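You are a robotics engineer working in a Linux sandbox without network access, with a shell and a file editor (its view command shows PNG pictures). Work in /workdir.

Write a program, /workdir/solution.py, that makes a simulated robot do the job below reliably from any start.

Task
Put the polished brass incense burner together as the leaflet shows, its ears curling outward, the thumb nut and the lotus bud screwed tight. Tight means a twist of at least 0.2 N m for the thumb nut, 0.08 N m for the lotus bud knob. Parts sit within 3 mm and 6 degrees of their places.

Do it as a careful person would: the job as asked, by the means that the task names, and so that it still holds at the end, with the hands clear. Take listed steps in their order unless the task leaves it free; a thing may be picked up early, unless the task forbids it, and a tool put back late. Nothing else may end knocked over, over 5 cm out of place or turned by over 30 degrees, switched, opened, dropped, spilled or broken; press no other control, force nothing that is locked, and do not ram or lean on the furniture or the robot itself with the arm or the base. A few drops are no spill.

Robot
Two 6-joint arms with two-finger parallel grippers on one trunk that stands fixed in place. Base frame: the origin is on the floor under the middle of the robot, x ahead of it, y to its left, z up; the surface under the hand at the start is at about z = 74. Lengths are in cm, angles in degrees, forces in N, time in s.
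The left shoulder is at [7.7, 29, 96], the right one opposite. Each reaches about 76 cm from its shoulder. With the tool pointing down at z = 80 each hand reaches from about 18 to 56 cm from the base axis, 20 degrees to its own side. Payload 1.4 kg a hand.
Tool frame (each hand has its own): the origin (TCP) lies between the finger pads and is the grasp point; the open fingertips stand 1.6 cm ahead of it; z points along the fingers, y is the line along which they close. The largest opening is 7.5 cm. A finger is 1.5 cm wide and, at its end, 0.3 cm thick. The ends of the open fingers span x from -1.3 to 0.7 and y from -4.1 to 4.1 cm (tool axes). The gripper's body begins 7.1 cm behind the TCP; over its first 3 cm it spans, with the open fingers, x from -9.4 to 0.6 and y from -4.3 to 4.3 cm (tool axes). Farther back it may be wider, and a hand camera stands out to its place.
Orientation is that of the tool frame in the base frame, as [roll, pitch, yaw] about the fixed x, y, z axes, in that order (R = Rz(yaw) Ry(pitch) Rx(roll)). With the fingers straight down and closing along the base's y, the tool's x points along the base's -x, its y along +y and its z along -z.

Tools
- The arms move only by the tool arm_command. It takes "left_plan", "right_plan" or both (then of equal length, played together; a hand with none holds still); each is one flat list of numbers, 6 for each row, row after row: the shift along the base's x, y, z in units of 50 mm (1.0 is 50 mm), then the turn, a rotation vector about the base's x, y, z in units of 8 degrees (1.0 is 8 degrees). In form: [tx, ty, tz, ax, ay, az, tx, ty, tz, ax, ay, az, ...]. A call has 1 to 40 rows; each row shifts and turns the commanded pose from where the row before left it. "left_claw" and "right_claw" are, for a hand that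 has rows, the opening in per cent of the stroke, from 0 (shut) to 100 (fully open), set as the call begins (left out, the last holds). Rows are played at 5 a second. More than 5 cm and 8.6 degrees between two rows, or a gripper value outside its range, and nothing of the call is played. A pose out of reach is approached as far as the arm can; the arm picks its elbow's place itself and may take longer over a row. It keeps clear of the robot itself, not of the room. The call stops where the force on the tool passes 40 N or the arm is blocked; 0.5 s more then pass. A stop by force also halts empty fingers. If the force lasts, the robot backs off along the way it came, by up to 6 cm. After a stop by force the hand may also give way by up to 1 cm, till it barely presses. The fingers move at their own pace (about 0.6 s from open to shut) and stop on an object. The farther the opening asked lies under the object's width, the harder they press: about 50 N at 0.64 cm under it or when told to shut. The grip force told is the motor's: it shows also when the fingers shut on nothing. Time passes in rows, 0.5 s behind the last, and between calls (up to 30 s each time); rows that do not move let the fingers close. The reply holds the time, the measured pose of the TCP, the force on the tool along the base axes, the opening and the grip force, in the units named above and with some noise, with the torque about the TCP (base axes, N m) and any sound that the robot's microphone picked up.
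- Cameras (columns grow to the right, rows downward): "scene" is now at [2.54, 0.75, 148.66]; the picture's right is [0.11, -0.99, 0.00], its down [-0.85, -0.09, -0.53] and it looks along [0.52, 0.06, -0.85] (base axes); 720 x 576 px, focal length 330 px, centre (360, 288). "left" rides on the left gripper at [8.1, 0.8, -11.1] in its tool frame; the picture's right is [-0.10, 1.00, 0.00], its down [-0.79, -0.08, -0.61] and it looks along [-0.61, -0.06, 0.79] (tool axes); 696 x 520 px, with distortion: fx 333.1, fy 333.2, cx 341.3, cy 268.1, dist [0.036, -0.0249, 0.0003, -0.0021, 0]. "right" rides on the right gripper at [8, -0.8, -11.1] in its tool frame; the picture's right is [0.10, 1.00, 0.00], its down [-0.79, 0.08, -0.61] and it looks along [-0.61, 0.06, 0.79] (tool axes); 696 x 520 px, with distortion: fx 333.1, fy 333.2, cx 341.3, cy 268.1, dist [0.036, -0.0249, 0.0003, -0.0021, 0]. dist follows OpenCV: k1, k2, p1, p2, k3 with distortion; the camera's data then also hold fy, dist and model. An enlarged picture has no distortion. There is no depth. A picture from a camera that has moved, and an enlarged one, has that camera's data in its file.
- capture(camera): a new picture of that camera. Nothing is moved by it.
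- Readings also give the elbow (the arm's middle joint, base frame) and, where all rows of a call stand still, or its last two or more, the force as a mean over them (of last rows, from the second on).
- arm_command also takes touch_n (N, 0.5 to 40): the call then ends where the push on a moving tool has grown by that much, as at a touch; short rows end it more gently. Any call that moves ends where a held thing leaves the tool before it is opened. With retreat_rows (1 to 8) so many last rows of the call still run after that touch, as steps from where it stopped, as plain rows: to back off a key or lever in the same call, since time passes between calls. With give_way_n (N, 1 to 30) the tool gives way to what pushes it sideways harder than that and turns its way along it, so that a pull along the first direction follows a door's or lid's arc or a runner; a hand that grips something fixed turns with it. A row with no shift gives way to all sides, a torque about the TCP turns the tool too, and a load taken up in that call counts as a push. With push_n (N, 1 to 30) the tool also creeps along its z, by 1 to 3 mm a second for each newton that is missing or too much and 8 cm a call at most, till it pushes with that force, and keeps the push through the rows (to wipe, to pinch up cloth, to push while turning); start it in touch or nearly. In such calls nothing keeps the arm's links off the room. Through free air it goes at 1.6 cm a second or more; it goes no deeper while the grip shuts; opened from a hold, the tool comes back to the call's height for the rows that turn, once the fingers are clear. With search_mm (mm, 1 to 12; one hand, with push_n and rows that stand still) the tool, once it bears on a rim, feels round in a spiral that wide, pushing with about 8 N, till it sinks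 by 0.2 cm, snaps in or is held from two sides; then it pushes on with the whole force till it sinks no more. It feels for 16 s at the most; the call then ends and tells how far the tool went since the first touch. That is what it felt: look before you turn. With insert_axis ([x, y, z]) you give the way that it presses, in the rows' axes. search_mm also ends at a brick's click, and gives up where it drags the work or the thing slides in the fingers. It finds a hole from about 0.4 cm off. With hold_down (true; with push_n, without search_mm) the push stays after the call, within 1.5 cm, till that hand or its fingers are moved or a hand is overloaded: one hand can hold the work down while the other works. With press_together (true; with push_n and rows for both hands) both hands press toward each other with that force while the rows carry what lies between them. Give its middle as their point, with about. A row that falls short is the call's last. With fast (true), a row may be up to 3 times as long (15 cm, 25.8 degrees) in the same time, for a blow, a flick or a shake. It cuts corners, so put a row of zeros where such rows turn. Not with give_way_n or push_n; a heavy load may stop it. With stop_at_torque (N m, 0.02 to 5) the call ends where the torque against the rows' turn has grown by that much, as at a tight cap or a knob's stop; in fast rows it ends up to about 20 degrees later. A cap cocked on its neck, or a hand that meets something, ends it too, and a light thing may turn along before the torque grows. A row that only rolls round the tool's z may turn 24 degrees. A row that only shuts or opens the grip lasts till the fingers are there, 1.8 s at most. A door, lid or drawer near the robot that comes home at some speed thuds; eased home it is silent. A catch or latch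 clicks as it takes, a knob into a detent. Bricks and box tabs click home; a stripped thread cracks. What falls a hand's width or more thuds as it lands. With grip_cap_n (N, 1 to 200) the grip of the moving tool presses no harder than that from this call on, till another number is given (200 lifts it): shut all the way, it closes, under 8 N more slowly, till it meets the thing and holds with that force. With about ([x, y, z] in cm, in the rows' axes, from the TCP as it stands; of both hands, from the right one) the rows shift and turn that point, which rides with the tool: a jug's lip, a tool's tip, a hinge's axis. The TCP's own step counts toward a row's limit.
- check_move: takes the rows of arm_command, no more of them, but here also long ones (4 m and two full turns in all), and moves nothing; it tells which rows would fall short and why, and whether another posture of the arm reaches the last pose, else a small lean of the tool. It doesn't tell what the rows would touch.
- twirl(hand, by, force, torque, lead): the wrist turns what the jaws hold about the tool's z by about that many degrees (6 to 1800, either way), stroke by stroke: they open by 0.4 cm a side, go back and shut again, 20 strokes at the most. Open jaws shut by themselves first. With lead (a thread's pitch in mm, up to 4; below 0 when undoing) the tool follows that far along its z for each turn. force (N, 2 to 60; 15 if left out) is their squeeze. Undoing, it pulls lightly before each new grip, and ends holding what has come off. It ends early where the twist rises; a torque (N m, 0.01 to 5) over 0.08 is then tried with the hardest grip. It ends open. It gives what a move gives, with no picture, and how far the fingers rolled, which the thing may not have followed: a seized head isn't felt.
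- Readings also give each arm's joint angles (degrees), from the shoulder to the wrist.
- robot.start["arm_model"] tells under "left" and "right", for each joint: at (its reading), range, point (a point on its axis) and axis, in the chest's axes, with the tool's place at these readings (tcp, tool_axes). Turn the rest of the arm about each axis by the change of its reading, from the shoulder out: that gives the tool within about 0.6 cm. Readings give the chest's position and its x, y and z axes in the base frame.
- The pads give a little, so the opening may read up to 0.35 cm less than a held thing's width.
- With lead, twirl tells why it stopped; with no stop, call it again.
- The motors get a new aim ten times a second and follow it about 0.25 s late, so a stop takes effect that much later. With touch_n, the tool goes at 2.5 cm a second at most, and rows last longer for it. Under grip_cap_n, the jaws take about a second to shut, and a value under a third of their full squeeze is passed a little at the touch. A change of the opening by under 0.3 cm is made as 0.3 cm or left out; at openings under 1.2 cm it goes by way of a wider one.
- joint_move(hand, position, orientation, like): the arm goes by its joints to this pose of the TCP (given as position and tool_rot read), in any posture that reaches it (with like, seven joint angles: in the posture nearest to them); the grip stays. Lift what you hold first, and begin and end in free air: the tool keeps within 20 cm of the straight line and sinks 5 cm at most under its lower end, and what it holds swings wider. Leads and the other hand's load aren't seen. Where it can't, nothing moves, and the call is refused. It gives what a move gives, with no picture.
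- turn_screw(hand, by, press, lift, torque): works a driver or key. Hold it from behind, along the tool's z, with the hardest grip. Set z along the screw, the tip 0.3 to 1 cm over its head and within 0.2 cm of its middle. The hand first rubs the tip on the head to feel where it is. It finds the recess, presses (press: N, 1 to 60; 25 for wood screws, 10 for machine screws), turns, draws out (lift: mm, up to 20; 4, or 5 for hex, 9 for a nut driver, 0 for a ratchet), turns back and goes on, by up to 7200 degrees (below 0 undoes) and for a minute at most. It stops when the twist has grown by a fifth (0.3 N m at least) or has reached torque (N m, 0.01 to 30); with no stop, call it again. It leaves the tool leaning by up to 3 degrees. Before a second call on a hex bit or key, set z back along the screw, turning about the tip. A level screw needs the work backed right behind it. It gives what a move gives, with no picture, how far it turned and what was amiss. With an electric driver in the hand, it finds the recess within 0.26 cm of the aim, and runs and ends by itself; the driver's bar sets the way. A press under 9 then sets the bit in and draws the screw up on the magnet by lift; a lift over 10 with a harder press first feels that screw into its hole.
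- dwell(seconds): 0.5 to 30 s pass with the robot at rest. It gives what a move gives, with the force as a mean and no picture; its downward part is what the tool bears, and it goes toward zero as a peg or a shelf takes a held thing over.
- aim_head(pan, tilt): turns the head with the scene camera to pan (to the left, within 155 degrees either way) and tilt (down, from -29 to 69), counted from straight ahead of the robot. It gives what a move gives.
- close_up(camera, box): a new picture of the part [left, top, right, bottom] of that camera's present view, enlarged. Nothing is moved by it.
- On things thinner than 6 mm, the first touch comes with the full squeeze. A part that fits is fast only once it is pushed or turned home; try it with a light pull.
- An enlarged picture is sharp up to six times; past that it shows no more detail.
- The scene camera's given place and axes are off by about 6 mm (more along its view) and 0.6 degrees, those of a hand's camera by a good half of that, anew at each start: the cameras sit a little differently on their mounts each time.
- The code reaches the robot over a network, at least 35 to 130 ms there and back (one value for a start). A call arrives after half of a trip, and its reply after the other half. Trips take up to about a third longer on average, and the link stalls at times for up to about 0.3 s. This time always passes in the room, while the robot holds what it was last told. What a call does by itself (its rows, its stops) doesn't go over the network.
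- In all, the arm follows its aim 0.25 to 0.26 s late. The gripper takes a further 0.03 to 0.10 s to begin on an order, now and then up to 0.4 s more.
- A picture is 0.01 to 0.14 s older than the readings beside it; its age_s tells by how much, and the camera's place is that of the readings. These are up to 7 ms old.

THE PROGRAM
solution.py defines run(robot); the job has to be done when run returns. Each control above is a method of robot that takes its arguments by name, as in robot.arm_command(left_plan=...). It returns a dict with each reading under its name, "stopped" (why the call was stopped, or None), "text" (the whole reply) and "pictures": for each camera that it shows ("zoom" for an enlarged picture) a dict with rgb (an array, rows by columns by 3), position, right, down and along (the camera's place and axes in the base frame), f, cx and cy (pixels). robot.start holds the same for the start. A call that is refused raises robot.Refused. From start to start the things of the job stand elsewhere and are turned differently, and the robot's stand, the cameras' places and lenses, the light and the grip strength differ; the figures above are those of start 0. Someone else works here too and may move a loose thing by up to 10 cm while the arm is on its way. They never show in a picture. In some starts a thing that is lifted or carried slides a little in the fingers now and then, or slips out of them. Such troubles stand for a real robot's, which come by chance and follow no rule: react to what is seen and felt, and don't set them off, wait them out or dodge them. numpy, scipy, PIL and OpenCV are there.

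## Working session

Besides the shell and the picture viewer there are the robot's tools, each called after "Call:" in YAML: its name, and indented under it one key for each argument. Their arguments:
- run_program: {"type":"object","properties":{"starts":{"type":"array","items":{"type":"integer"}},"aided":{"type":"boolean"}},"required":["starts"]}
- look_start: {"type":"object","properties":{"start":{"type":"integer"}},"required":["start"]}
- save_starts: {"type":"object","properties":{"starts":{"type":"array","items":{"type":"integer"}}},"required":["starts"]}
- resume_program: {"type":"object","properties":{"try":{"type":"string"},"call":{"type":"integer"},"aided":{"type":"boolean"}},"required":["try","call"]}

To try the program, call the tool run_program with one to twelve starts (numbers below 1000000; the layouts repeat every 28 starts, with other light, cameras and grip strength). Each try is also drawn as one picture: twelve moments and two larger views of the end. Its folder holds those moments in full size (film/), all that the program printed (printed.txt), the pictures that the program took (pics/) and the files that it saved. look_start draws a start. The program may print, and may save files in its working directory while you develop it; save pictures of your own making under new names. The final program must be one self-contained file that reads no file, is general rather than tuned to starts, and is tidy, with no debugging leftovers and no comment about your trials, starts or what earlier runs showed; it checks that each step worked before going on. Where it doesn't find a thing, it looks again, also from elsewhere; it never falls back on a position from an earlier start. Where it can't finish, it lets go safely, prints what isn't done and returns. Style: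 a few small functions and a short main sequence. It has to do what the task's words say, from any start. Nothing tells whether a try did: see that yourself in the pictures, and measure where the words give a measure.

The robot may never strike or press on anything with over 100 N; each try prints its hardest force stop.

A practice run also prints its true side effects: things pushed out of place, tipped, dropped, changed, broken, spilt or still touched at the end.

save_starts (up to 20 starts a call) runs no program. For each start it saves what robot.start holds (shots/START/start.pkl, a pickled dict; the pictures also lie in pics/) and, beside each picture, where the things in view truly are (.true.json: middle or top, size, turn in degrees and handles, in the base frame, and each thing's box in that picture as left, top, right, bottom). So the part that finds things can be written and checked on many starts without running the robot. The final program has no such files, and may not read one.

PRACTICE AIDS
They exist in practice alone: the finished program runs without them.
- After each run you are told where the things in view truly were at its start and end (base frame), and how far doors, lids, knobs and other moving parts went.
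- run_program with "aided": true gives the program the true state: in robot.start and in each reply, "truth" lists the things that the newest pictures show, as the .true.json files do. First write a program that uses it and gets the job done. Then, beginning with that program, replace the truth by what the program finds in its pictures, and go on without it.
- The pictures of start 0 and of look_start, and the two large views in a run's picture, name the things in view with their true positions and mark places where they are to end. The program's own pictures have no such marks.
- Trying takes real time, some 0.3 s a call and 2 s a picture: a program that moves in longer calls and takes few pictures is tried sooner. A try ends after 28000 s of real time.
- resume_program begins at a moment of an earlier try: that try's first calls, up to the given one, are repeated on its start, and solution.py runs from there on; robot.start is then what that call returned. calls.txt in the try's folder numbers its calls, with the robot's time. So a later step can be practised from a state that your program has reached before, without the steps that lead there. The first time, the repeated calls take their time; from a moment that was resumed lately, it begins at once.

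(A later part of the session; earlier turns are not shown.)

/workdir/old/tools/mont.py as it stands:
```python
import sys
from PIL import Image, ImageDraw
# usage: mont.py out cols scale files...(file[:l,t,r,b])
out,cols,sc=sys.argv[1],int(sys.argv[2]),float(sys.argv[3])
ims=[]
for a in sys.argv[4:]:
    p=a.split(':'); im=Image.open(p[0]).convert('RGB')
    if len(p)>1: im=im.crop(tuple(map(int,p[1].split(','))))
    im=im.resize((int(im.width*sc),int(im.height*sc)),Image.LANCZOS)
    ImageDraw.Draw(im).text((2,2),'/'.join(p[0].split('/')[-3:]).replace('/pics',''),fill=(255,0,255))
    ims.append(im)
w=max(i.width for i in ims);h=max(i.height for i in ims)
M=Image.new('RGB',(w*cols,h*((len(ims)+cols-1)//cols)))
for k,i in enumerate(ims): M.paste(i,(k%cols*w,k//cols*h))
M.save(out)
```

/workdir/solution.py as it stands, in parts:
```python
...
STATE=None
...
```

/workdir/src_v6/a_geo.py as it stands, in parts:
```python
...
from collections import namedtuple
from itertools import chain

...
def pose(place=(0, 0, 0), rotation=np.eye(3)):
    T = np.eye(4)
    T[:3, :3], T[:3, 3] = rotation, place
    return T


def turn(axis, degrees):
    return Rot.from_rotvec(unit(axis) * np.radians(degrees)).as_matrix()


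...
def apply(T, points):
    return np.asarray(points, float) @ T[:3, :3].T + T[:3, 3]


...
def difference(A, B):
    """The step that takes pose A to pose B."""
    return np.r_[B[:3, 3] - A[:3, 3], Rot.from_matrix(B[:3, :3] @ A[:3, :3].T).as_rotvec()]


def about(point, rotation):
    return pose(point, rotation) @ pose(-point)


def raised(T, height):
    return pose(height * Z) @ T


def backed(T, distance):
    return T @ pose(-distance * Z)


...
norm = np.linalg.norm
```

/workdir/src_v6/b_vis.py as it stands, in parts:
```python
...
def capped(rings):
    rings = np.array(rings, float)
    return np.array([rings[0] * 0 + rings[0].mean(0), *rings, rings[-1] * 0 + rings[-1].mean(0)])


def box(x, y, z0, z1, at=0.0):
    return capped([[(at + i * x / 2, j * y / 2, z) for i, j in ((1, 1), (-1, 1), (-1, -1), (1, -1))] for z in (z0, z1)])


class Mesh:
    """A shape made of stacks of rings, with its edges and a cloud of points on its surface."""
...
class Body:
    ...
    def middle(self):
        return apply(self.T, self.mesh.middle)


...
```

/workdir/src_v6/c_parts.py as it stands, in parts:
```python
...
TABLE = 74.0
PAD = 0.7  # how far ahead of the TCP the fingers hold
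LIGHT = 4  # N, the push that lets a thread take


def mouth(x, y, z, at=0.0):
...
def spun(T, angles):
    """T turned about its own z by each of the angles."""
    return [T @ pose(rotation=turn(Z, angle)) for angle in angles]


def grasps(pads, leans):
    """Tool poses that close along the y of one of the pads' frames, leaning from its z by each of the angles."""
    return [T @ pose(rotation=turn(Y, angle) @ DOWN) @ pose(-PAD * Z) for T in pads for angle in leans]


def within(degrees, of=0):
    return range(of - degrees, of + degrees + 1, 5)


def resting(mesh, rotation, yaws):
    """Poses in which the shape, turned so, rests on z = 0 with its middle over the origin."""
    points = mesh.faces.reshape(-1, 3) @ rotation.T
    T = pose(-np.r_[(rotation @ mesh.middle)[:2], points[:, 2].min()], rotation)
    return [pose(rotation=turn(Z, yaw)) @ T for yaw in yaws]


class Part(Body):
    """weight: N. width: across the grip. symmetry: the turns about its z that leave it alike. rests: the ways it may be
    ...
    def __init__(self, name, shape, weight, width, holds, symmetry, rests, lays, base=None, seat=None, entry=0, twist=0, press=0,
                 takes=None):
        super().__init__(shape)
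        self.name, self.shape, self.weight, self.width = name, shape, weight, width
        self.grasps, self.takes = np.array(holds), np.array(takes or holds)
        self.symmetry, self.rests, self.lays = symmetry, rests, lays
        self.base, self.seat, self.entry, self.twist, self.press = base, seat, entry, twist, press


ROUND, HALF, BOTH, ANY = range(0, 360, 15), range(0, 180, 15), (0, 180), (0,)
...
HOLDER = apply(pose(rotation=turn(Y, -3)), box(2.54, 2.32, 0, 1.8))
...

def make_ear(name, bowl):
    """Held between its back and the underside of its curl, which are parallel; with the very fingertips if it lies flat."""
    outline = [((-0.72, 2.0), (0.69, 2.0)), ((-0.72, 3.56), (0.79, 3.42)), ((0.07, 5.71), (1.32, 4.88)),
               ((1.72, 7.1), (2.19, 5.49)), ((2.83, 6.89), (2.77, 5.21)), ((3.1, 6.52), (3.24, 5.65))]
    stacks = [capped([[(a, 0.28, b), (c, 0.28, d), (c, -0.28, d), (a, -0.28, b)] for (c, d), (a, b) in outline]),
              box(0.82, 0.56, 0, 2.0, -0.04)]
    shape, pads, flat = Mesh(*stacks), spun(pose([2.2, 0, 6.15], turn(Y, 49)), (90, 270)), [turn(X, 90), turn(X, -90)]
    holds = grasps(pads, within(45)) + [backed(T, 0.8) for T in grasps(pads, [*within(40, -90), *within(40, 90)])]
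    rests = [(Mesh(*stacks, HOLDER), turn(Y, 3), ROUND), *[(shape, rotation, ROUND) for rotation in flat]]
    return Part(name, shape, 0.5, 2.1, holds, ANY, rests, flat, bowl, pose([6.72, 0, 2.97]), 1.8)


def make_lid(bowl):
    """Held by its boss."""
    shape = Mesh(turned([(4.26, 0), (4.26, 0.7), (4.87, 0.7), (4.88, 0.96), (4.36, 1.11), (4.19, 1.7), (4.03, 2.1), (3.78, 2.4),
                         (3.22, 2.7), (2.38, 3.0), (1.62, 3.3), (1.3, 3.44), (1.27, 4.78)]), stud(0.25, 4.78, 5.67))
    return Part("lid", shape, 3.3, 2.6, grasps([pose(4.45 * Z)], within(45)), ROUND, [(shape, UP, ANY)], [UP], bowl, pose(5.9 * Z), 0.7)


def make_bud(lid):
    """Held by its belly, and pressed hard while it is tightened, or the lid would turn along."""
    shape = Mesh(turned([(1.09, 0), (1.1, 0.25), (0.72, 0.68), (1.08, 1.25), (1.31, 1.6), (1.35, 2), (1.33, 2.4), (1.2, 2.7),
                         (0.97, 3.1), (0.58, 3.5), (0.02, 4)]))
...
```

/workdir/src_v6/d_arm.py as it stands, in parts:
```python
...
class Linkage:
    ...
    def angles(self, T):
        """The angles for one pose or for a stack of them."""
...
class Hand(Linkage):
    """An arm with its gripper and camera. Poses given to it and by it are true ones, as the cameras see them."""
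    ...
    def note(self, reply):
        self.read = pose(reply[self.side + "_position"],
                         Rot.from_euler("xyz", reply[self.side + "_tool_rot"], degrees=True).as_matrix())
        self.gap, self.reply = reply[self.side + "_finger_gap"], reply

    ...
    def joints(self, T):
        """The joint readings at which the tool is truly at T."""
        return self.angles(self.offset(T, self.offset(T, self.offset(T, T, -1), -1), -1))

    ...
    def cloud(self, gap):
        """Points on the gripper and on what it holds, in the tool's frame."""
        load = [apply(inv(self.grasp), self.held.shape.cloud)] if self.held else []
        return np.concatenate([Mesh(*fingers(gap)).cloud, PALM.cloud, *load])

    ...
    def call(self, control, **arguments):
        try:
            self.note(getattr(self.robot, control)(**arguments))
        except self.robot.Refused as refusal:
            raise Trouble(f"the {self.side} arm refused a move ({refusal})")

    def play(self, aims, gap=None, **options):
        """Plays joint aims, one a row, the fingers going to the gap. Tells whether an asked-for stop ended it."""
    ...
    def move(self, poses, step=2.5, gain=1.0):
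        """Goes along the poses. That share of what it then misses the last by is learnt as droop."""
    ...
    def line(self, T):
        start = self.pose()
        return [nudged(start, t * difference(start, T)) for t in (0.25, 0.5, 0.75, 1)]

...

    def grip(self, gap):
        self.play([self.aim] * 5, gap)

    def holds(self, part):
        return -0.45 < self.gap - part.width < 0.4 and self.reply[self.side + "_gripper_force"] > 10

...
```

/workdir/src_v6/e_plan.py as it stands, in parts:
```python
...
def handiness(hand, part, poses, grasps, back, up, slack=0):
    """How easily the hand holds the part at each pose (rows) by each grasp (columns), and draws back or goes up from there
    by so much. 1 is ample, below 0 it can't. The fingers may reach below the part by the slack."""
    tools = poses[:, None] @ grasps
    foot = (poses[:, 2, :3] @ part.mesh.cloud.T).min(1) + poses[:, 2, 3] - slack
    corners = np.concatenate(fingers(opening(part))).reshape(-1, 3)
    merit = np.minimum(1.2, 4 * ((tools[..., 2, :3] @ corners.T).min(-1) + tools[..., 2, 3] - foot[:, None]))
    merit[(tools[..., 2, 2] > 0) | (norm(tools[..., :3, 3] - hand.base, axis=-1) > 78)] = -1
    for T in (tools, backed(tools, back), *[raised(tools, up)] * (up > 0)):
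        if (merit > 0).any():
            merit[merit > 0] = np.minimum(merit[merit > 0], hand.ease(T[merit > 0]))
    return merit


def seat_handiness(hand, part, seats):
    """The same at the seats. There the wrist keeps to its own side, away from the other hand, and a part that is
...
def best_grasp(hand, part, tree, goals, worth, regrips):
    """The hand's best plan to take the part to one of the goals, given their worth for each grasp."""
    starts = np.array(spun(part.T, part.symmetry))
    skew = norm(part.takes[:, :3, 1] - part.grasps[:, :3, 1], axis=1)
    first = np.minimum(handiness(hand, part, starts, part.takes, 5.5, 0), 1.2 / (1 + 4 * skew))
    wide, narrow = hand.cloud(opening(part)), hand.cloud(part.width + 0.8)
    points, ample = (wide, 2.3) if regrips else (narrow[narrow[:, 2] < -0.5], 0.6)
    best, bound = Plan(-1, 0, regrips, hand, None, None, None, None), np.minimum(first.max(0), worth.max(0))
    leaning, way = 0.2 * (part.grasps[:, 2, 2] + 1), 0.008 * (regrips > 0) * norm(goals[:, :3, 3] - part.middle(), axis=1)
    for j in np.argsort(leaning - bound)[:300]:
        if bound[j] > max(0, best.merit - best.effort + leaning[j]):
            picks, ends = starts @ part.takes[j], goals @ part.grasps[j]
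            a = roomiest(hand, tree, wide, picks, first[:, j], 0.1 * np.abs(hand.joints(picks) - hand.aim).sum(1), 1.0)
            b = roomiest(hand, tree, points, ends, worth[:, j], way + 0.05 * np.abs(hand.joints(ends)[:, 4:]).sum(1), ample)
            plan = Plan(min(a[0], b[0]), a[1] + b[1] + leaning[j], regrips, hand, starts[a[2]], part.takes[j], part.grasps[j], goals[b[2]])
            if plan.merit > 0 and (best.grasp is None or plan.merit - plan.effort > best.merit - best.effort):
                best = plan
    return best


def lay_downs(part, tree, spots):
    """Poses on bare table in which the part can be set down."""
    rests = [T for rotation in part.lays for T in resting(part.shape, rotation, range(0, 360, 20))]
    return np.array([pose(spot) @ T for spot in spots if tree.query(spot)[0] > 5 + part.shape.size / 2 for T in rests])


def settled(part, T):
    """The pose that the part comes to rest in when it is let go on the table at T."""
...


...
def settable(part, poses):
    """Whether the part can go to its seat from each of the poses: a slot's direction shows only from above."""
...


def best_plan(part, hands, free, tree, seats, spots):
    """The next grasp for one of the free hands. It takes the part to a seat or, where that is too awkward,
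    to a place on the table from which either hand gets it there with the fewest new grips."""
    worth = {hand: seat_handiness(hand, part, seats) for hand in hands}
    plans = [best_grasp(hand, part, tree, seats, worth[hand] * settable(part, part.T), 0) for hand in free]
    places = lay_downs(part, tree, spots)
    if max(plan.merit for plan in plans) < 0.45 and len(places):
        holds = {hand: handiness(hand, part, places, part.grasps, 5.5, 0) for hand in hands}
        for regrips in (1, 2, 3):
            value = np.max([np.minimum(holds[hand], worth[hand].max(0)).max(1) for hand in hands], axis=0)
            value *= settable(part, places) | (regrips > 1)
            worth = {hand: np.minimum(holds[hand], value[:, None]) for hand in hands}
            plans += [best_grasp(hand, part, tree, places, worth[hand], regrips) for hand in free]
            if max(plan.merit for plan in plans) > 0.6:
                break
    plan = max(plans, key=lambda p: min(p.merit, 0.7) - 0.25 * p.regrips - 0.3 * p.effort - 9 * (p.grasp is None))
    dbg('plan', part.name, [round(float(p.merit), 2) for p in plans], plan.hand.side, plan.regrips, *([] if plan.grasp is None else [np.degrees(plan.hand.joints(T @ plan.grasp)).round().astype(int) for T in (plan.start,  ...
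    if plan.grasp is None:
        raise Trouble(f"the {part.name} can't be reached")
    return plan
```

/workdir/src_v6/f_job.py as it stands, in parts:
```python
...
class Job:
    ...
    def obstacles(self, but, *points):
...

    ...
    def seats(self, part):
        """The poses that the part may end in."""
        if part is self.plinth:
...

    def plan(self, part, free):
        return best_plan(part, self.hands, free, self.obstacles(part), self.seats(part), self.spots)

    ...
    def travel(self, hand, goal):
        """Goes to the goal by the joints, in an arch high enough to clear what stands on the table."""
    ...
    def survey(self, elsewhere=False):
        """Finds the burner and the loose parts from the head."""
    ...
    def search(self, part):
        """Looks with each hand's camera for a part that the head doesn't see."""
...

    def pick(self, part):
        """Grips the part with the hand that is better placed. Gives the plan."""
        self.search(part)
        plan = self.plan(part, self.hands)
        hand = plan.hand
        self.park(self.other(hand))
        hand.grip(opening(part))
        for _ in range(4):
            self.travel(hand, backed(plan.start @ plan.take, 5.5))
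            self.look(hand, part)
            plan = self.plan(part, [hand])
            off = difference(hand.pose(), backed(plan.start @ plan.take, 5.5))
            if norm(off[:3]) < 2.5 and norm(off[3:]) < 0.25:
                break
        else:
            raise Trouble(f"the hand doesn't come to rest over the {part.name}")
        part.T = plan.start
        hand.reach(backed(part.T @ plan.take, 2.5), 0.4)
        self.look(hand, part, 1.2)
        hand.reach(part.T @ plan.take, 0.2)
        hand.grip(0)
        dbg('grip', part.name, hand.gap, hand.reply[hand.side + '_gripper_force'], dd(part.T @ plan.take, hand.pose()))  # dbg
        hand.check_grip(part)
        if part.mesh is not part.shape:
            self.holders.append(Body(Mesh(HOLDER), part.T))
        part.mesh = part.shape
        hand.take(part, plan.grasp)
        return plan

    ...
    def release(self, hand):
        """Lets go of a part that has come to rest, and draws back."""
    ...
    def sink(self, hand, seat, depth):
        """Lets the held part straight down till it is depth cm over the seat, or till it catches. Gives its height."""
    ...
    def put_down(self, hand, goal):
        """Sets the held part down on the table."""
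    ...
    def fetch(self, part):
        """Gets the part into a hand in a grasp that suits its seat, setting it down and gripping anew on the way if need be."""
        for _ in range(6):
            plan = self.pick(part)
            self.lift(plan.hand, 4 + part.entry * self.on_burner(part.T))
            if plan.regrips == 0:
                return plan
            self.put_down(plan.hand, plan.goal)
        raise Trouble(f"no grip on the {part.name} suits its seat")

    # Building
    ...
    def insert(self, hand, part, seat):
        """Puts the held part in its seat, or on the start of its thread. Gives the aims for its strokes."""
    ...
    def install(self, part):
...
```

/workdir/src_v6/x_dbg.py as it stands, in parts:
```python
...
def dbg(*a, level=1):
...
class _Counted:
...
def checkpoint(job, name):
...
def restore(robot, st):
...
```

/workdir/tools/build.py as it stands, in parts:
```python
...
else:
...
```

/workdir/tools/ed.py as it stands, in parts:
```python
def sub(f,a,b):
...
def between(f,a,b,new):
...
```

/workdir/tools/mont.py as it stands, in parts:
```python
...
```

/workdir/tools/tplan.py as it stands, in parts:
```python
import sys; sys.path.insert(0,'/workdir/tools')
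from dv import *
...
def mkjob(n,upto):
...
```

```bash
cd /workdir; export OMP_NUM_THREADS=1; cat tools/ed.py; sed -n 254,266p runs/030_start0/calls.txt; cat > /tmp/p.py <<'E'
import sys; sys.path.insert(0,'/workdir/tools')
from ed import *
between('c_parts.py','def make_ear','def make_lid','''def make_ear(name, bowl):
    """Held at its curl, by the back and the underside, which are parallel. If it lies flat the very fingertips take it so,
    and if it stands on edge they take it by its faces. Then it has to swing down to hang between them."""
    outline = [((-0.72, 2.0), (0.69, 2.0)), ((-0.72, 3.56), (0.79, 3.42)), ((0.07, 5.71), (1.32, 4.88)),
               ((1.72, 7.1), (2.19, 5.49)), ((2.83, 6.89), (2.77, 5.21)), ((3.1, 6.52), (3.24, 5.65))]
    stacks = [capped([[(a, 0.28, b), (c, 0.28, d), (c, -0.28, d), (a, -0.28, b)] for (c, d), (a, b) in outline]),
              box(0.82, 0.56, 0, 2.0, -0.04)]
    shape, flat, on_edge = Mesh(*stacks), [turn(X, 90), turn(X, -90)], [turn(Y, -110), turn(Y, 63)]
    edges, faces = spun(pose([2.2, 0, 6.15], turn(Y, 49)), (90, 270)), spun(pose([2.2, 0, 6.15], turn(Y, 36)), BOTH)
    pairs = [(T, T) for T in grasps(edges, within(45))]
    for side, lean in product((-90, 90), within(40)):
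        tips = [backed(T, 0.55 + 0.6 * abs(np.tan(np.radians(lean)))) for T in grasps(edges, (lean + side, lean))]
        pairs += [(take, grasp) for take, *held in (tips[:2], tips[2:]) for grasp in (take, *held)]
    for rotation, skew in product(on_edge, (0, -20, 20)):
        upright = spun(pose([2.2, 0, 6.15], rotation.T @ turn(X, skew)), BOTH)
        pairs += zip(grasps(upright, within(35)), grasps(faces, within(35)))
    takes, holds = zip(*pairs)
    rests = [(Mesh(*stacks, HOLDER), turn(Y, 3), ROUND), *[(shape, rotation, ROUND) for rotation in flat + on_edge]]
    return Part(name, shape, 0.5, 2.1, holds, ANY, rests, flat, bowl, pose([6.72, 0, 2.97]), 1.8, takes=takes, thinnest=0.6)


''')
sub('a_geo.py','import chain','import chain, product')
sub('c_parts.py','''                 takes=None):''','''                 takes=None, thinnest=None):''')
sub('c_parts.py','''        self.name, self.shape, self.weight, self.width = name, shape, weight, width
        self.grasps, self.takes = np.array(holds), np.array(takes or holds)
''','''        self.name, self.shape, self.weight, self.width, self.thinnest = name, shape, weight, width, thinnest or width
        self.grasps, self.takes = np.array(holds), np.array(takes or holds)
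''')
sub('c_parts.py','''def within(''','''def swings(takes, grasps):
    """Whether the part has to swing round between the fingers to get from the take to the grasp."""
    return (takes[..., :3, 0] * grasps[..., :3, 0]).sum(-1) < 0.5


def within(''')
sub('d_arm.py','''    def grip(self, gap):
        self.play([self.aim] * 5, gap)
''','''    def grip(self, gap, force=200):
        self.play([self.aim] * (5 if force > 8 else 15), gap, grip_cap_n=force)
''')
sub('d_arm.py','-0.45 < self.gap - part.width < 0.4 and','part.thinnest - 0.45 < self.gap < part.width + 0.4 and')
sub('e_plan.py','''    foot = (poses[:, 2, :3] @ part.mesh.cloud.T).min(1) + poses[:, 2, 3] - slack
''','''    heights = poses[:, 2, :3] @ part.mesh.cloud.T + poses[:, 2, 3:]
    foot = heights.min(1) - slack - 0.25 * (np.ptp(heights, axis=1) < 1.2)
''')
sub('e_plan.py','''    first = np.minimum(handiness(hand, part, starts, part.takes, 5.5, 0), 1.2 / (1 + 4 * skew))
''','''    first = np.minimum(handiness(hand, part, starts, part.takes, 5.5, 0), 1.2 / (1 + 4 * skew))
    first[:, swings(part.takes, part.grasps)] -= 9 * (part.T[2, 2] > 0.7)
''')
between('e_plan.py','def best_plan','    dbg(','''def best_plan(part, hands, free, tree, seats, spots, most):
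    """The next grasp for one of the free hands. It takes the part to a seat or, where that is too awkward, to a place
    on the table from which either hand gets it there with the fewest new grips; with no more than most, if it can."""
    worth = {hand: seat_handiness(hand, part, seats) for hand in hands}
    plans = [best_grasp(hand, part, tree, seats, worth[hand] * settable(part, part.T), 0) for hand in free]
    places = lay_downs(part, tree, spots)
    if max(plan.merit for plan in plans) < 0.45 and len(places):
        holds = {hand: handiness(hand, part, places, part.grasps, 5.5, 0) for hand in hands}
        takes = holds if (part.takes == part.grasps).all() else {hand: handiness(hand, part, places, part.takes, 5.5, 0) for hand in hands}
        for regrips in (1, 2, 3):
            value = np.max([np.minimum(takes[hand], worth[hand].max(0)).max(1) for hand in hands], axis=0)
            value *= settable(part, places) | (regrips > 1)
            worth = {hand: np.minimum(holds[hand], value[:, None]) for hand in hands}
            plans += [best_grasp(hand, part, tree, places, worth[hand], regrips) for hand in free]
            if max(plan.merit for plan in plans) > 0.6:
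                break
    plan = max(plans, key=lambda p: min(p.merit, 0.7) - 0.25 * (p.regrips + (p.regrips > most)) - 0.3 * p.effort - 9 * (p.grasp is None))
''')
sub('e_plan.py','''    return np.array([pose(spot) @ T for spot in spots if tree.query(spot)[0] > 5 + part.shape.size / 2 for T in rests])''','''    return np.array([pose(spot) @ T for spot in spots if tree.query(spot)[0] > 5 + part.shape.size / 2 for T in rests])''')
sub('f_job.py','''    def plan(self, part, free):
        return best_plan(part, self.hands, free, self.obstacles(part), self.seats(part), self.spots)''','''    def plan(self, part, free, regrips=3):
        return best_plan(part, self.hands, free, self.obstacles(part), self.seats(part), self.spots, regrips)''')
sub('f_job.py','''    def pick(self, part):
        """Grips the part with the hand that is better placed. Gives the plan."""
        self.search(part)
        plan = self.plan(part, self.hands)''','''    def pick(self, part, regrips=3):
        """Grips the part with the hand that is better placed. Gives the plan."""
        self.search(part)
        plan = self.plan(part, self.hands, regrips)''')
sub('f_job.py','plan = self.plan(part, [hand])','plan = self.plan(part, [hand], regrips)')
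sub('f_job.py','''        hand.grip(0)
        dbg('grip',''','''        if swings(plan.take, plan.grasp):
            hand.grip(0, SWING)
            dbg('light grip', hand.gap, hand.reply[hand.side + '_gripper_force'])  # dbg
            hand.move(hand.line(raised(hand.pose(), 7.5)), 1, gain=0)
        hand.grip(0)
        dbg('grip',''')
sub('f_job.py','''        for _ in range(6):
            plan = self.pick(part)
''','''        regrips = 3
        for _ in range(6):
            plan = self.pick(part, regrips)
''')
sub('f_job.py','''            self.put_down(plan.hand, plan.goal)
''','''            self.put_down(plan.hand, plan.goal)
            regrips = plan.regrips - 1
''')
sub('c_parts.py','''LIGHT = 4  # N, the push that lets a thread take
''','''LIGHT = 4  # N, the push that lets a thread take
SWING = 1.2  # N, the grip in which an ear swings by its own weight
''')
E
python3 /tmp/p.py
cat > tools/tear2.py <<'E'
import sys; sys.path.insert(0,'/workdir/tools')
from tplan import *
builtins.dbg=lambda *a,level=1: None
rng=np.random.default_rng(int(sys.argv[1]))
for k in range(int(sys.argv[2])):
    n=rng.integers(12); which=4+rng.integers(2); job=mkjob(n,which); p=job.parts[which]; job.holders.append(Body(Mesh(HOLDER),p.T)); p.mesh=p.shape
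    r=rng.choice([1,2,1,2,3,4]); 
    for _ in range(50):
        xy=p.T[:2,3]+[rng.uniform(-14,-3),rng.uniform(-5,5)]
        T=pose([*xy,74.8])@resting(p.shape,p.rests[r][1],[rng.uniform(0,360)])[0]
        if job.obstacles(p).query(apply(T,p.shape.cloud))[0].min()>0.5: break
    p.T=T; print(n,which,'rest',r,p.middle().round(),end=': '); t=time.time(); most=3
    for _ in range(4):
        try: plan=job.plan(p,job.hands,most)
        except Trouble as e: print(e,end=''); break
        print(plan.hand.side,plan.regrips,round(plan.merit,2),'swing' if swings(plan.take,plan.grasp) else 'firm',np.degrees(plan.hand.joints(plan.start@plan.take)).round(),end=' | ')
        if plan.regrips==0: break
        p.T=settled(p,plan.goal); most=plan.regrips-1
    print(f'{time.time()-t:.0f}s')
E
python3 tools/tplan.py 4,5 0,2,7 | cut -c1-170; python3 tools/tear2.py 1 24
```

```text
def sub(f,a,b):
    s=open('/workdir/src/'+f).read(); assert s.count(a)==1,(f,a,s.count(a)); open('/workdir/src/'+f,'w').write(s.replace(a,b))
def between(f,a,b,new):
    s=open('/workdir/src/'+f).read(); i=s.index(a); j=s.index(b,i) if b else len(s); open('/workdir/src/'+f,'w').write(s[:i]+new+s[j:])
254 713.6 s arm_command
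255 715.9 s arm_command
256 717.7 s arm_command
257 721.5 s arm_command
258 726.5 s arm_command
259 727.6 s aim_head
260 727.9 s capture
261 728.0 s close_up
262 728.0 s close_up
263 728.1 s close_up
264 728.2 s close_up
265 738.0 s arm_command
266 739.5 s arm_command
0 [ 58. -21.  78.] [ 0. -0.  1.] plan first ear [-1.0, 1.14] right 0 [ -7  67  40  58 -51   7] [  2  19 101  65 -50 -19] [ 31. -15.  83.] [0. 0. 1.]
2 [ 57. -11.  78.] [-0.  0.  1.] plan first ear [0.9, 0.22] left 0 [-30  61  64  -2  17 -55] [-72  -6 138   3 -41 -97] [25. -2. 83.] [0. 0. 1.]
7 [58. -5. 78.] [0. 0. 1.] plan first ear [0.9, -1.0] left 0 [-24  57  69  -3  22 -52] [-72  -6 138   3 -41 -97] [25. -2. 83.] [0. 0. 1.]
0 [ 58. -12.  78.] [0. 0. 1.] plan second ear [0.9, 0.22] left 0 [-30  64  57   2  17 -55] [-72  -6 138   3 -41 -97] [25. -2. 83.] [0. 0. 1.]
2 [ 57. -20.  78.] [-0. -0.  1.] plan second ear [-1.0, 1.2] right 0 [ -6  65  44  56 -51   7] [  2  19 101  65 -50 -19] [ 31. -15.  83.] [0. 0. 1.]
7 [ 58. -15.  78.] [ 0. -0.  1.] plan second ear [-1.0, 1.2] right 0 [  0  64  48  46 -50  18] [  2  19 101  65 -50 -19] [ 31. -15.  83.] [0. 0. 1.]
5 5 rest 3 [ 44. -15.  77.]: right 0 0.98 swing [  13.   45.   76.   63.  -25. -100.] | 0s
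11 5 rest 1 [ 53. -13.  75.]: left 1 0.91 firm [-39.  68.  39.  39.   7.  10.] | left 0 1.2 swing [-15.  37. 102.  40.  15. -94.] | 15s
7 4 rest 4 [55. -5. 76.]: the first ear can't be reached11s
0 5 rest 2 [46. -8. 75.]: right 1 0.15 firm [20. 65. 41. 76. -5. 66.] | left 0 1.2 swing [-36.  49.  77.  64.  -0.   3.] | 12s
9 4 rest 4 [ 48. -20.  76.]: right 0 1.04 swing [13. 56. 58. 71. -1. 12.] | 0s
7 4 rest 1 [ 54. -11.  75.]: right 1 0.42 firm [ 21.  66.  37.  63. -15. -46.] | left 0 1.2 swing [-24.  53.  68.  66.   7. -43.] | 17s
5 5 rest 1 [ 52. -18.  75.]: right 0 0.34 swing [ 17.  58.  54.  68.  -0. -52.] | 13s
3 5 rest 2 [54.  1. 75.]: the second ear can't be reached12s
3 4 rest 1 [ 47. -12.  75.]: right 0 0.96 swing [  24.   48.   73.   60.   -5. -102.] | 0s
9 4 rest 2 [ 52. -18.  75.]: right 0 0.72 swing [  8.  57.  55.  69.   5. 107.] | 0s
6 4 rest 4 [ 50. -21.  76.]: right 0 1.19 swing [ 14.  52.  64.  53. -10. -42.] | 0s
2 4 rest 4 [54. -9. 76.]: the first ear can't be reached15s
7 5 rest 1 [ 44. -10.  75.]: the second ear can't be reached18s
11 4 rest 1 [ 54. -21.  75.]: right 0 0.53 swing [ 10.  66.  38.  78.   5. 109.] | 0s
11 4 rest 1 [ 54. -22.  75.]: right 1 0.01 firm [  6.  36. 105.   1. -14. -17.] | right 0 1.2 swing [-13.  37.  96.  32.  -3. -12.] | 17s
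4 5 rest 1 [54. -7. 75.]: right 0 0.22 firm [  8.  55.  78.  32. -38. 112.] | 17s
6 4 rest 2 [ 47. -17.  75.]: right 0 0.2 swing [ 17.  51.  66.  67.  20. 103.] | 17s
4 4 rest 2 [ 46. -18.  75.]: right 0 1.2 swing [ 11.  47.  74.  60.  10. 100.] | 0s
1 4 rest 1 [ 52. -11.  75.]: right 1 0.41 firm [ 16.  50.  76.  24. -27. -37.] | left 0 1.2 swing [ -4.  40.  95.  50.   9. -62.] | 17s
0 4 rest 3 [ 52. -24.  77.]: right 0 1.2 swing [ 20.  53.  65.  63.  10. -90.] | 0s
4 5 rest 3 [ 54. -10.  77.]: the second ear can't be reached15s
2 5 rest 1 [ 50. -21.  75.]: right 1 1.2 firm [ 8. 61. 48. 66.  1. 13.] | right 0 1.2 swing [ -5.  24. 119.  36. -15. -84.] | 16s
1 4 rest 1 [ 51. -12.  75.]: right 1 0.69 firm [ 15.  52.  71.  34. -34. -53.] | left 0 1.2 swing [ -4.  40.  95.  50.   9. -62.] | 16s
7 5 rest 2 [ 51. -14.  75.]: right 1 0.4 firm [17. 63. 44. 73. -0.  7.] | right 0 0.96 swing [  0.  30. 108.  41.   5.  79.] | 18s
```

```bash
cd /workdir; cat > tools/exp3.py <<'E'
def run(robot):
    robot = _Counted(robot)
    job = restore(robot, STATE); _CALLS[0]=258
    for h in job.hands:
        h.note(robot.start); h.aim=h.angles(h.read)+h.droop
    ear=job.parts[4]; job.holders.append(Body(Mesh(HOLDER),ear.T)); ear.mesh=ear.shape
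    job.survey()
    try: job.install(ear)
    except Trouble as t: dbg('TROUBLE',t)
E
python3 tools/build.py dev tools/exp3.py runs/030_start0/ck_thumb_nut.pkl
```

```text
resume at call 243
```

Call:
resume_program:
  try: "030_start0"
  call: 258

```text
start 0: the program ran to its end; ended at 887 s after 70 calls; force stops 0; side effects: none; picture: runs/031_start0/film.png
truly, at the start (base frame, cm): brass plinth middle [52.0, 9.6, 79.0], turned -109.0 degrees; burner stem middle [35.3, 36.2, 76.4], turned -44.0 degrees; burner bowl middle [54.5, 43.6, 78.1], turned -156.0 degrees; burner ear middle [57.2, -10.1, 78.3], turned 90.0 degrees; burner ear middle [57.2, -19.9, 78.3], turned -90.0 degrees; pierced burner lid middle [42.3, -10.9, 77.6], turned -60.0 degrees; thumb nut middle [50.5, -22.5, 76.3], turned -90.0 degrees; lotus bud knob middle [59.1, -32.1, 75.4], turned 91.0 degrees; long red lacquer board middle [49.3, 33.6, 74.4], turned -86.0 degrees; square red lacquer board middle [51.0, -15.0, 75.3], turned -90.0 degrees
truly, at the end (base frame, cm): brass plinth middle [28.1, -6.7, 79.0], turned -63.0 degrees; burner stem middle [28.1, -6.7, 78.2], turned -64.0 degrees; burner bowl middle [28.1, -6.8, 83.5], turned 116.0 degrees; burner ear middle [57.2, -10.1, 78.3], turned 90.0 degrees; burner ear middle [29.0, -26.1, 74.3], turned -91.0 degrees; pierced burner lid middle [42.3, -10.9, 77.6], turned -61.0 degrees; thumb nut middle [28.1, -6.7, 84.1], turned -77.0 degrees; lotus bud knob middle [59.1, -32.1, 75.4], turned 91.0 degrees; square red lacquer board middle [51.0, -15.0, 75.3], turned -90.0 degrees; long red lacquer board middle [49.3, 33.6, 74.4], turned -86.0 degrees; incense burner leaflet middle [73.7, 0.9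, 87.3], turned -92.0 degrees
```

```bash
cd /workdir; cut -c1-210 runs/031_start0/log.txt | grep -v travel | head -50; ls runs/031_start0
```

```text
      . find [0.81 0.5 ]
[264 688s] burner [-0.16 -0.06 -0.07 -0.3   0.54 -1.28]
      . find [0.94 0.5 ]
      . find [0.87 0.5 ]
      . find [0.95 0.5 ]
      . find [0.91 0.91 0.5 ]
[264 692s] survey 64 [('first ', [54.0, -19.0, 76.0, -0.36]), ('second', [58.0, -12.0, 78.0, 1.0]), ('lid', [43.0, -12.0, 78.0, 1.0]), ('lotus ', [59.0, -33.0, 76.0, -0.0])]
[264 692s] plan first ear [-1.0, 0.89] right 0 [ 33  97   0 147  53 159] [  6  21  99  71 -34  68] [ 31. -14.  83.] [0. 0. 1.]
      .    guesses [0.5  0.37 0.93] [ 30.  -5. 164.]
[267 700s] look first ear 0.93 jump [ 0.77  0.66 -0.83 -2.18 -1.66 -1.41] part [ 54.19 -18.91  76.22] [-0.    0.93 -0.36] 
[267 700s] plan first ear [0.88] right 0 [ 33  96   0 145  54 154] [  5  20  98  74 -36  64] [ 31. -14.  83.] [0. 0. 1.]
      .    guesses [0.84] [170.]
[269 703s] look first ear 0.84 jump [ 0.15 -0.04  0.07  0.17  1.01 -0.08] part [ 54.19 -18.91  76.23] [ 0.    0.93 -0.36] 
[272 711s] light grip 0.59 4.8
[274 717s] grip first ear 0.53 49.8 [-0.18  0.02  7.16 -0.13  0.33  0.05]
[275 721s] lift 0.53 [-0.14 -0.24  0.47 -0.2   0.09 -0.24]
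      .    guesses [0.75] [334.]
      .    guesses [0.61 0.65 0.69 0.8 ] [28. 32. 25. 37.]
      .    guesses [0.33 0.45 0.84] [-50.  34. 313.]
[280 740s] observe [0.87 0.79] [0.57 0.88] jump [-0.52  0.51 -0.03  2.36 -0.31  0.87] slid [ 0.1  -0.08  0.06  0.76  1.8  -0.3 ]
      .    guesses [0.79] [394.]
      .    guesses [0.66 0.7 ] [42. 51.]
      .    guesses [0.78] [267.]
[284 753s] observe [0.85 0.75] [0.56 0.83] jump [-0.08 -0.12  0.06 -0.    0.   -0.77] slid [ 0.16 -0.23 -0.06  1.94 -0.9  -0.97]
[284 753s]    miss [ 0.41  0.07 -0.08] [ 1.29 -0.78 -1.24]
      .    guesses [0.81] [419.]
      .    guesses [0.49 0.47 0.59 0.55 0.54] [17. 13. 15. 27. 12.]
      .    guesses [0.79] [276.]
[287 761s] observe [0.83 0.72] [0.49 0.8 ] jump [-0.07  0.13 -0.04 -0.08  0.03  0.04] slid [-0.23 -0.3  -0.37  3.04 -2.88 -2.86]
[287 761s]    miss [ 0.27  0.44 -0.22] [ 3.27 -0.15 -3.85]
      .    guesses [0.8] [403.]
      .    guesses [0.52 0.56 0.55 0.52 0.47] [23. 30. 25. 21. 13.]
      .    guesses [0.78] [271.]
[290 769s] observe [0.78 0.74] [0.52 0.8 ] jump [ 0.08  0.06 -0.07  0.08  0.26 -0.03] slid [-0.12 -0.38 -0.03  1.41 -1.5   6.05]
[290 769s]    miss [0.31 0.11 0.16] [ 2.7  -4.1   4.45]
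      .    guesses [0.79] [398.]
      .    guesses [0.48 0.53 0.47 0.51 0.59] [17. 25. 10. 16. 32.]
      .    guesses [0.74] [247.]
[293 779s] observe [0.78 0.75] [0.46 0.81] jump [-0.08 -0.09 -0.03  0.13 -0.03 -1.07] slid [-0.01  0.25  0.02 -1.98 -0.15 -0.23]
[293 779s]    miss [-0.17 -0.09 -0.05] [-0.77  1.84  1.9 ]
[293 779s] AGAIN the first ear doesn't stay over its place
[294 787s] lift 0.53 [-0.24  0.05 -0.1   0.05  0.04 -0.17]
      .    guesses [0.82] [405.]
      .    guesses [0.53 0.56 0.58 0.72] [20. 23. 16. 33.]
      .    guesses [0.83] [302.]
[297 794s] observe [0.84 0.79] [0.53 0.87] jump [-0.06  0.01  0.02 -0.12 -0.26  0.02] slid [-0.25  0.16 -0.12 -1.35 -2.5  -0.09]
      .    guesses [0.82] [428.]
      .    guesses [0.56 0.6  0.72] [28. 34. 41.]
      .    guesses [0.76] [270.]
[300 803s] observe [0.78 0.74] [0.48 0.83] jump [0.09 0.03 0.07 0.14 0.18 0.91] slid [-0.19  0.31 -0.05 -2.1  -1.54 -1.49]
calls.txt
d001_survey.jpg
d001_survey.pkl
d002_look_first_ear.jpg
d002_look_first_ear.pkl
d003_look_first_ear.jpg
d003_look_first_ear.pkl
d004_observe_first_ear.jpg
d004_observe_first_ear.pkl
d005_observe_first_ear.jpg
d005_observe_first_ear.pkl
d006_observe_first_ear.jpg
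d006_observe_first_ear.pkl
d007_observe_first_ear.jpg
d007_observe_first_ear.pkl
d008_observe_first_ear.jpg
d008_observe_first_ear.pkl
d009_observe_first_ear.jpg
d009_observe_first_ear.pkl
d010_observe_first_ear.jpg
d010_observe_first_ear.pkl
d011_observe_first_ear.jpg
d011_observe_first_ear.pkl
d012_observe_first_ear.jpg
d012_observe_first_ear.pkl
d013_observe_first_ear.jpg
d013_observe_first_ear.pkl
d014_observe_first_ear.jpg
d014_observe_first_ear.pkl
d015_observe_first_ear.jpg
d015_observe_first_ear.pkl
d016_observe_first_ear.jpg
d016_observe_first_ear.pkl
d017_observe_first_ear.jpg
d017_observe_first_ear.pkl
film
film.png
log.txt
pics
printed.txt
solution.py
```

```bash
cd /workdir; python3 tools/mont.py v/a.png 2 0.55 runs/031_start0/d003_*.jpg runs/031_start0/d004_*.jpg runs/031_start0/d006_*.jpg runs/031_start0/d008_*.jpg; tail -12 runs/031_start0/log.txt | cut -c1-200
```

```text
[320 881s]    sink 0.21 [ 0.07 -0.07  0.22  0.08 -0.49 -0.12] 0.53
[321 885s]    sink -0.38 [ 0.12  0.02 -0.38  0.01 -0.05 -0.25] 0.53
      .    guesses [0.74] [359.]
      .    guesses [0.5  0.55 0.49 0.46 0.5 ] [16. 24.  9.  8. 14.]
      .    guesses [0.76] [265.]
[323 888s] observe [0.77 0.73] [0.52 0.84] jump [-0.04  0.03  0.07  0.09  0.12  0.02] slid [ 0.18  0.19 -0.2  -0.33 -0.21 -2.06]
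[323 888s]    seated [ 0.24  0.07 -0.04  0.75 -1.77  0.5 ] 
[325 896s] REPLY None [('heard', 'thud')]
      .    guesses [0.75] [361.]
      .    guesses [0.57 0.63 0.64 0.64 0.64 0.64] [144. 201. 207. 206. 204. 208.]
[328 903s] observe [0.74 0.72] [0.34 0.85] jump [ 0.01  0.12  0.16  0.21 -0.06  0.76] slid 
[328 903s] TROUBLE the first ear is not seen where it should be
```

View /workdir/v/a.png

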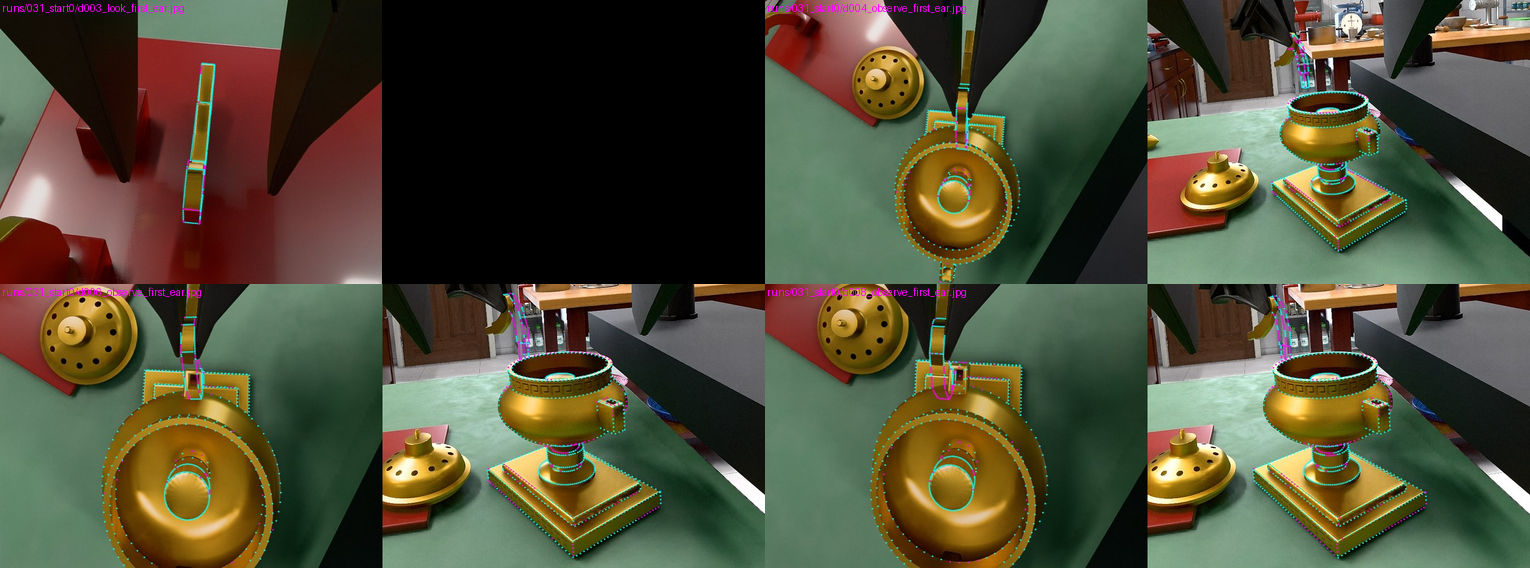

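```bash
cd /workdir; tail -5 runs/031_start0/calls.txt; cat > tools/exp3.py <<'E'
def side(job,hand,tag):
    p=job.robot.close_up(camera=hand.side,box=[200,130,520,370])["pictures"]["zoom"]
    cv2.imwrite(tag+'.jpg',p['rgb'][::-1,::-1,::-1])
def run(robot):
    robot = _Counted(robot)
    job = restore(robot, STATE); _CALLS[0]=326
    for h in job.hands:
        h.note(robot.start); h.aim=h.angles(h.read)+h.droop
    ear=job.parts[4]; job.holders.append(Body(Mesh(HOLDER),ear.T)); ear.mesh=ear.shape
    job.survey()
    g=Hand.grip
    def grip(h,gap,force=200):
        if gap==0 and force>100: side(job,h,'x_lifted')
        g(h,gap,min(force,1) if force<8 else force)
        if force<8:
            side(job,h,'x_pinched')
            for i in range(3):
                h.call('dwell',seconds=0.5); dbg('dwell',h.gap,h.reply[h.side+'_gripper_force'])
    Hand.grip=grip
    try:
        plan=job.pick(ear); side(job,plan.hand,'x_firm')
    except Trouble as t: dbg('TROUBLE',t)
E
python3 tools/build.py dev tools/exp3.py runs/030_start0/ck_thumb_nut.pkl
```

```text
324 880.9 s arm_command
325 882.6 s arm_command
326 886.6 s arm_command
327 886.7 s close_up
328 886.8 s close_up
resume at call 243
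```

Call:
resume_program:
  try: "031_start0"
  call: 326

```text
start 0: the program ran to its end; ended at 932 s after 15 calls; force stops 0; side effects: none; picture: runs/032_start0/film.png
truly, at the start (base frame, cm): brass plinth middle [52.0, 9.6, 79.0], turned -109.0 degrees; burner stem middle [35.3, 36.2, 76.4], turned -44.0 degrees; burner bowl middle [54.5, 43.6, 78.1], turned -156.0 degrees; burner ear middle [57.2, -10.1, 78.3], turned 90.0 degrees; burner ear middle [57.2, -19.9, 78.3], turned -90.0 degrees; pierced burner lid middle [42.3, -10.9, 77.6], turned -60.0 degrees; thumb nut middle [50.5, -22.5, 76.3], turned -90.0 degrees; lotus bud knob middle [59.1, -32.1, 75.4], turned 91.0 degrees; long red lacquer board middle [49.3, 33.6, 74.4], turned -86.0 degrees; square red lacquer board middle [51.0, -15.0, 75.3], turned -90.0 degrees
truly, at the end (base frame, cm): brass plinth middle [28.1, -6.7, 79.0], turned -63.0 degrees; burner stem middle [28.1, -6.7, 78.2], turned -64.0 degrees; burner bowl middle [28.1, -6.8, 83.5], turned 116.0 degrees; burner ear middle [57.2, -10.1, 78.3], turned 90.0 degrees; burner ear middle [17.0, -21.6, 74.3], turned -160.0 degrees; pierced burner lid middle [42.3, -10.9, 77.6], turned -61.0 degrees; thumb nut middle [28.1, -6.7, 84.1], turned -77.0 degrees; lotus bud knob middle [59.1, -32.1, 75.4], turned 91.0 degrees; square red lacquer board middle [51.0, -15.0, 75.3], turned -90.0 degrees; long red lacquer board middle [49.3, 33.6, 74.4], turned -86.0 degrees
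```

```bash
cd /workdir; cut -c1-210 runs/032_start0/log.txt | head -50; ls runs/032_start0; python3 tools/mont.py v/a.png 3 0.6 runs/032_start0/d00[234]*.jpg runs/032_start0/x_*.jpg
```

```text
      . travel left [26. 44. 98.] [38.  6. 85. 93. -1.  6.] [2.5, 2.5, 2.5, 2.5, 2.5, 2.5]
      . travel right [ 26. -44.  98.] [-34.   3.  86.  89.  -5.  -2.] [2.5, 2.5, 2.5, 2.5, 2.5, 2.5]
      . find [0.8 0.5]
[334 141s] burner [-0.16 -0.06 -0.07 -0.3   0.54 -1.27]
      . find [0.93 0.5 ]
      . find [0.88 0.5 ]
      . find [0.92 0.5 ]
      . find [0.5  0.12 0.03]
[334 144s] survey 64 [('first ', None), ('second', [58.0, -12.0, 78.0, 1.0]), ('lid', [43.0, -12.0, 78.0, 1.0]), ('lotus ', [59.0, -33.0, 76.0, -0.01])]
      . travel left [32.42 14.35 95.  ] [-25.   7.  89.  80.  18.  64.] [2.5, 2.5, 2.5, 2.5, 2.5, 2.5]
      .    guesses [0.4  0.73] [  2. 313.]
      . find [0.5]
      . travel left [26. 44. 98.] [38.  6. 85. 93. -1.  6.] [2.5, 2.5, 2.5, 2.5, 2.5, 2.5]
      . travel right [ 32.42 -29.65  95.  ] [ -2.  -1.  97.  84. -25. -94.] [2.5, 2.5, 2.5, 2.5, 2.5, 2.5]
      .    guesses [0.26 0.4  0.79] [-127.   -1.  375.]
      . find [0.68 0.67 0.64]
[341 188s] plan first ear [-1.0, -1.0, -1.0, -1.0, -1.0, -1.0, -1.0, -1.0] left 0
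[341 188s] TROUBLE the first ear can't be reached
calls.txt
d001_survey.jpg
d001_survey.pkl
d002_search.jpg
d002_search.pkl
d003_search.jpg
d003_search.pkl
film
film.png
log.txt
pics
printed.txt
solution.pyTraceback (most recent call last):
  File "/workdir/tools/mont.py", line 7, in <module>
    p=a.split(':'); im=Image.open(p[0]).convert('RGB')
                       ~~~~~~~~~~^^^^^^
    fp = builtins.open(filename, "rb")
FileNotFoundError: [Errno 2] No such file or directory: 'runs/032_start0/x_*.jpg'
```

View /workdir/v/a.png

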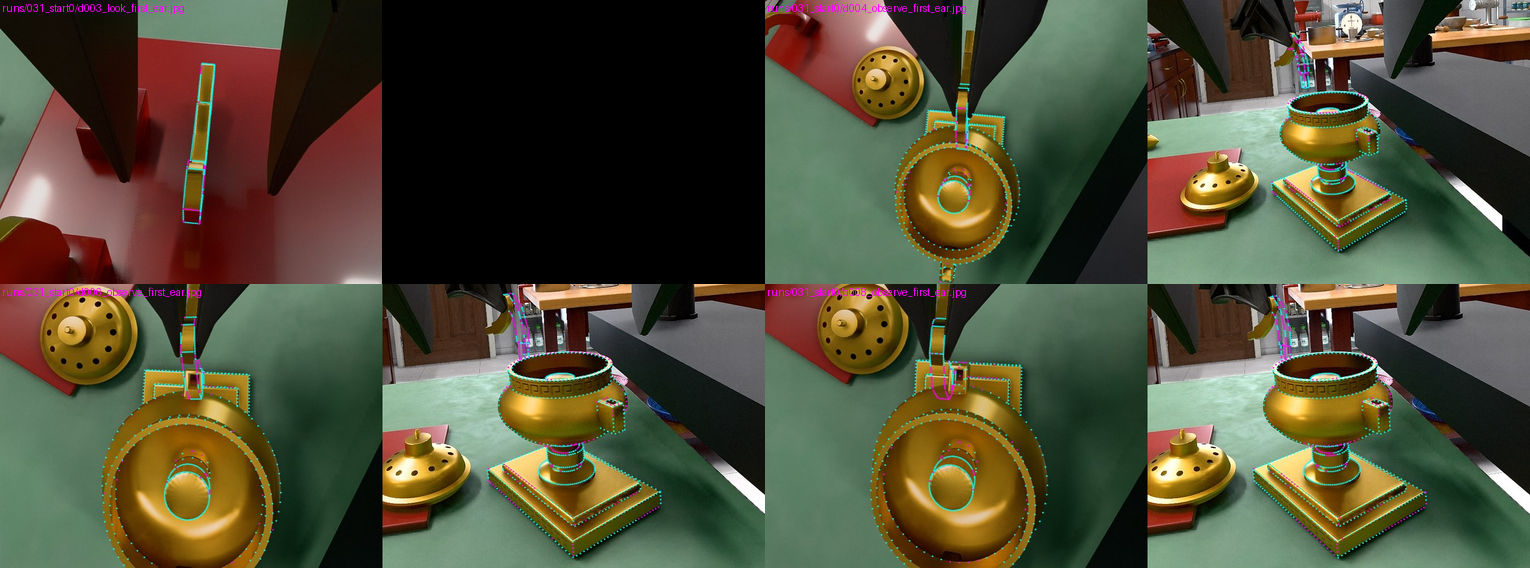

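```bash
cd /workdir; cat > tools/exp3.py <<'E'
def side(job,hand,tag):
    p=job.robot.close_up(camera=hand.side,box=[180,110,540,380])["pictures"]["zoom"]
    cv2.imwrite(tag+'.jpg',p['rgb'][::-1,::-1,::-1])
def run(robot):
    robot = _Counted(robot)
    job = restore(robot, STATE); _CALLS[0]=258
    for h in job.hands:
        h.note(robot.start); h.aim=h.angles(h.read)+h.droop
    ear=job.parts[4]; job.holders.append(Body(Mesh(HOLDER),ear.T)); ear.mesh=ear.shape
    job.survey()
    plan=job.pick(ear); h=plan.hand; h.grasp=plan.take
    goal=pose([38,-32,TABLE+0.3])@resting(ear.shape,turn(Z,-90)@turn(X,0)@turn(Y,-110),[0])[0]
    goal=min([about(np.array([38,-32,TABLE]),turn(Z,a)@turn(Y,25))@goal for a in (0,180)],key=lambda T:norm(difference(T,plan.start)[3:]))
    job.travel(h,raised(goal@h.grasp,3)); job.sink(h,goal,0); job.release(h)
    job.survey(); checkpoint(job,'flat')
    g=Hand.grip
    def grip(h,gap,force=200):
        if gap==0 and force>100: side(job,h,'x2_lifted')
        g(h,gap,min(force,1) if force<8 else force)
        if force<8:
            side(job,h,'x1_pinched')
            for i in range(3):
                h.call('dwell',seconds=0.5); dbg('dwell',h.gap,h.reply[h.side+'_gripper_force'])
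    Hand.grip=grip
    try:
        plan=job.pick(ear); side(job,plan.hand,'x3_firm')
    except Trouble as t: dbg('TROUBLE',t)
E
python3 tools/build.py dev tools/exp3.py runs/030_start0/ck_thumb_nut.pkl
```

```text
resume at call 243
```

Call:
resume_program:
  try: "030_start0"
  call: 258

```text
start 0: the program ran to its end; ended at 838 s after 44 calls; force stops 0; side effects: none; picture: runs/033_start0/film.png
truly, at the start (base frame, cm): brass plinth middle [52.0, 9.6, 79.0], turned -109.0 degrees; burner stem middle [35.3, 36.2, 76.4], turned -44.0 degrees; burner bowl middle [54.5, 43.6, 78.1], turned -156.0 degrees; burner ear middle [57.2, -10.1, 78.3], turned 90.0 degrees; burner ear middle [57.2, -19.9, 78.3], turned -90.0 degrees; pierced burner lid middle [42.3, -10.9, 77.6], turned -60.0 degrees; thumb nut middle [50.5, -22.5, 76.3], turned -90.0 degrees; lotus bud knob middle [59.1, -32.1, 75.4], turned 91.0 degrees; long red lacquer board middle [49.3, 33.6, 74.4], turned -86.0 degrees; square red lacquer board middle [51.0, -15.0, 75.3], turned -90.0 degrees
truly, at the end (base frame, cm): brass plinth middle [28.1, -6.7, 79.0], turned -63.0 degrees; burner stem middle [28.1, -6.7, 78.2], turned -64.0 degrees; burner bowl middle [28.1, -6.8, 83.5], turned 116.0 degrees; burner ear middle [57.2, -10.1, 78.3], turned 90.0 degrees; burner ear middle [40.5, -25.1, 74.3], turned 78.0 degrees; pierced burner lid middle [42.3, -10.9, 77.6], turned -61.0 degrees; thumb nut middle [28.1, -6.7, 84.1], turned -77.0 degrees; lotus bud knob middle [59.1, -32.1, 75.4], turned 91.0 degrees; square red lacquer board middle [51.0, -15.0, 75.3], turned -90.0 degrees; long red lacquer board middle [49.3, 33.6, 74.4], turned -86.0 degrees
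```

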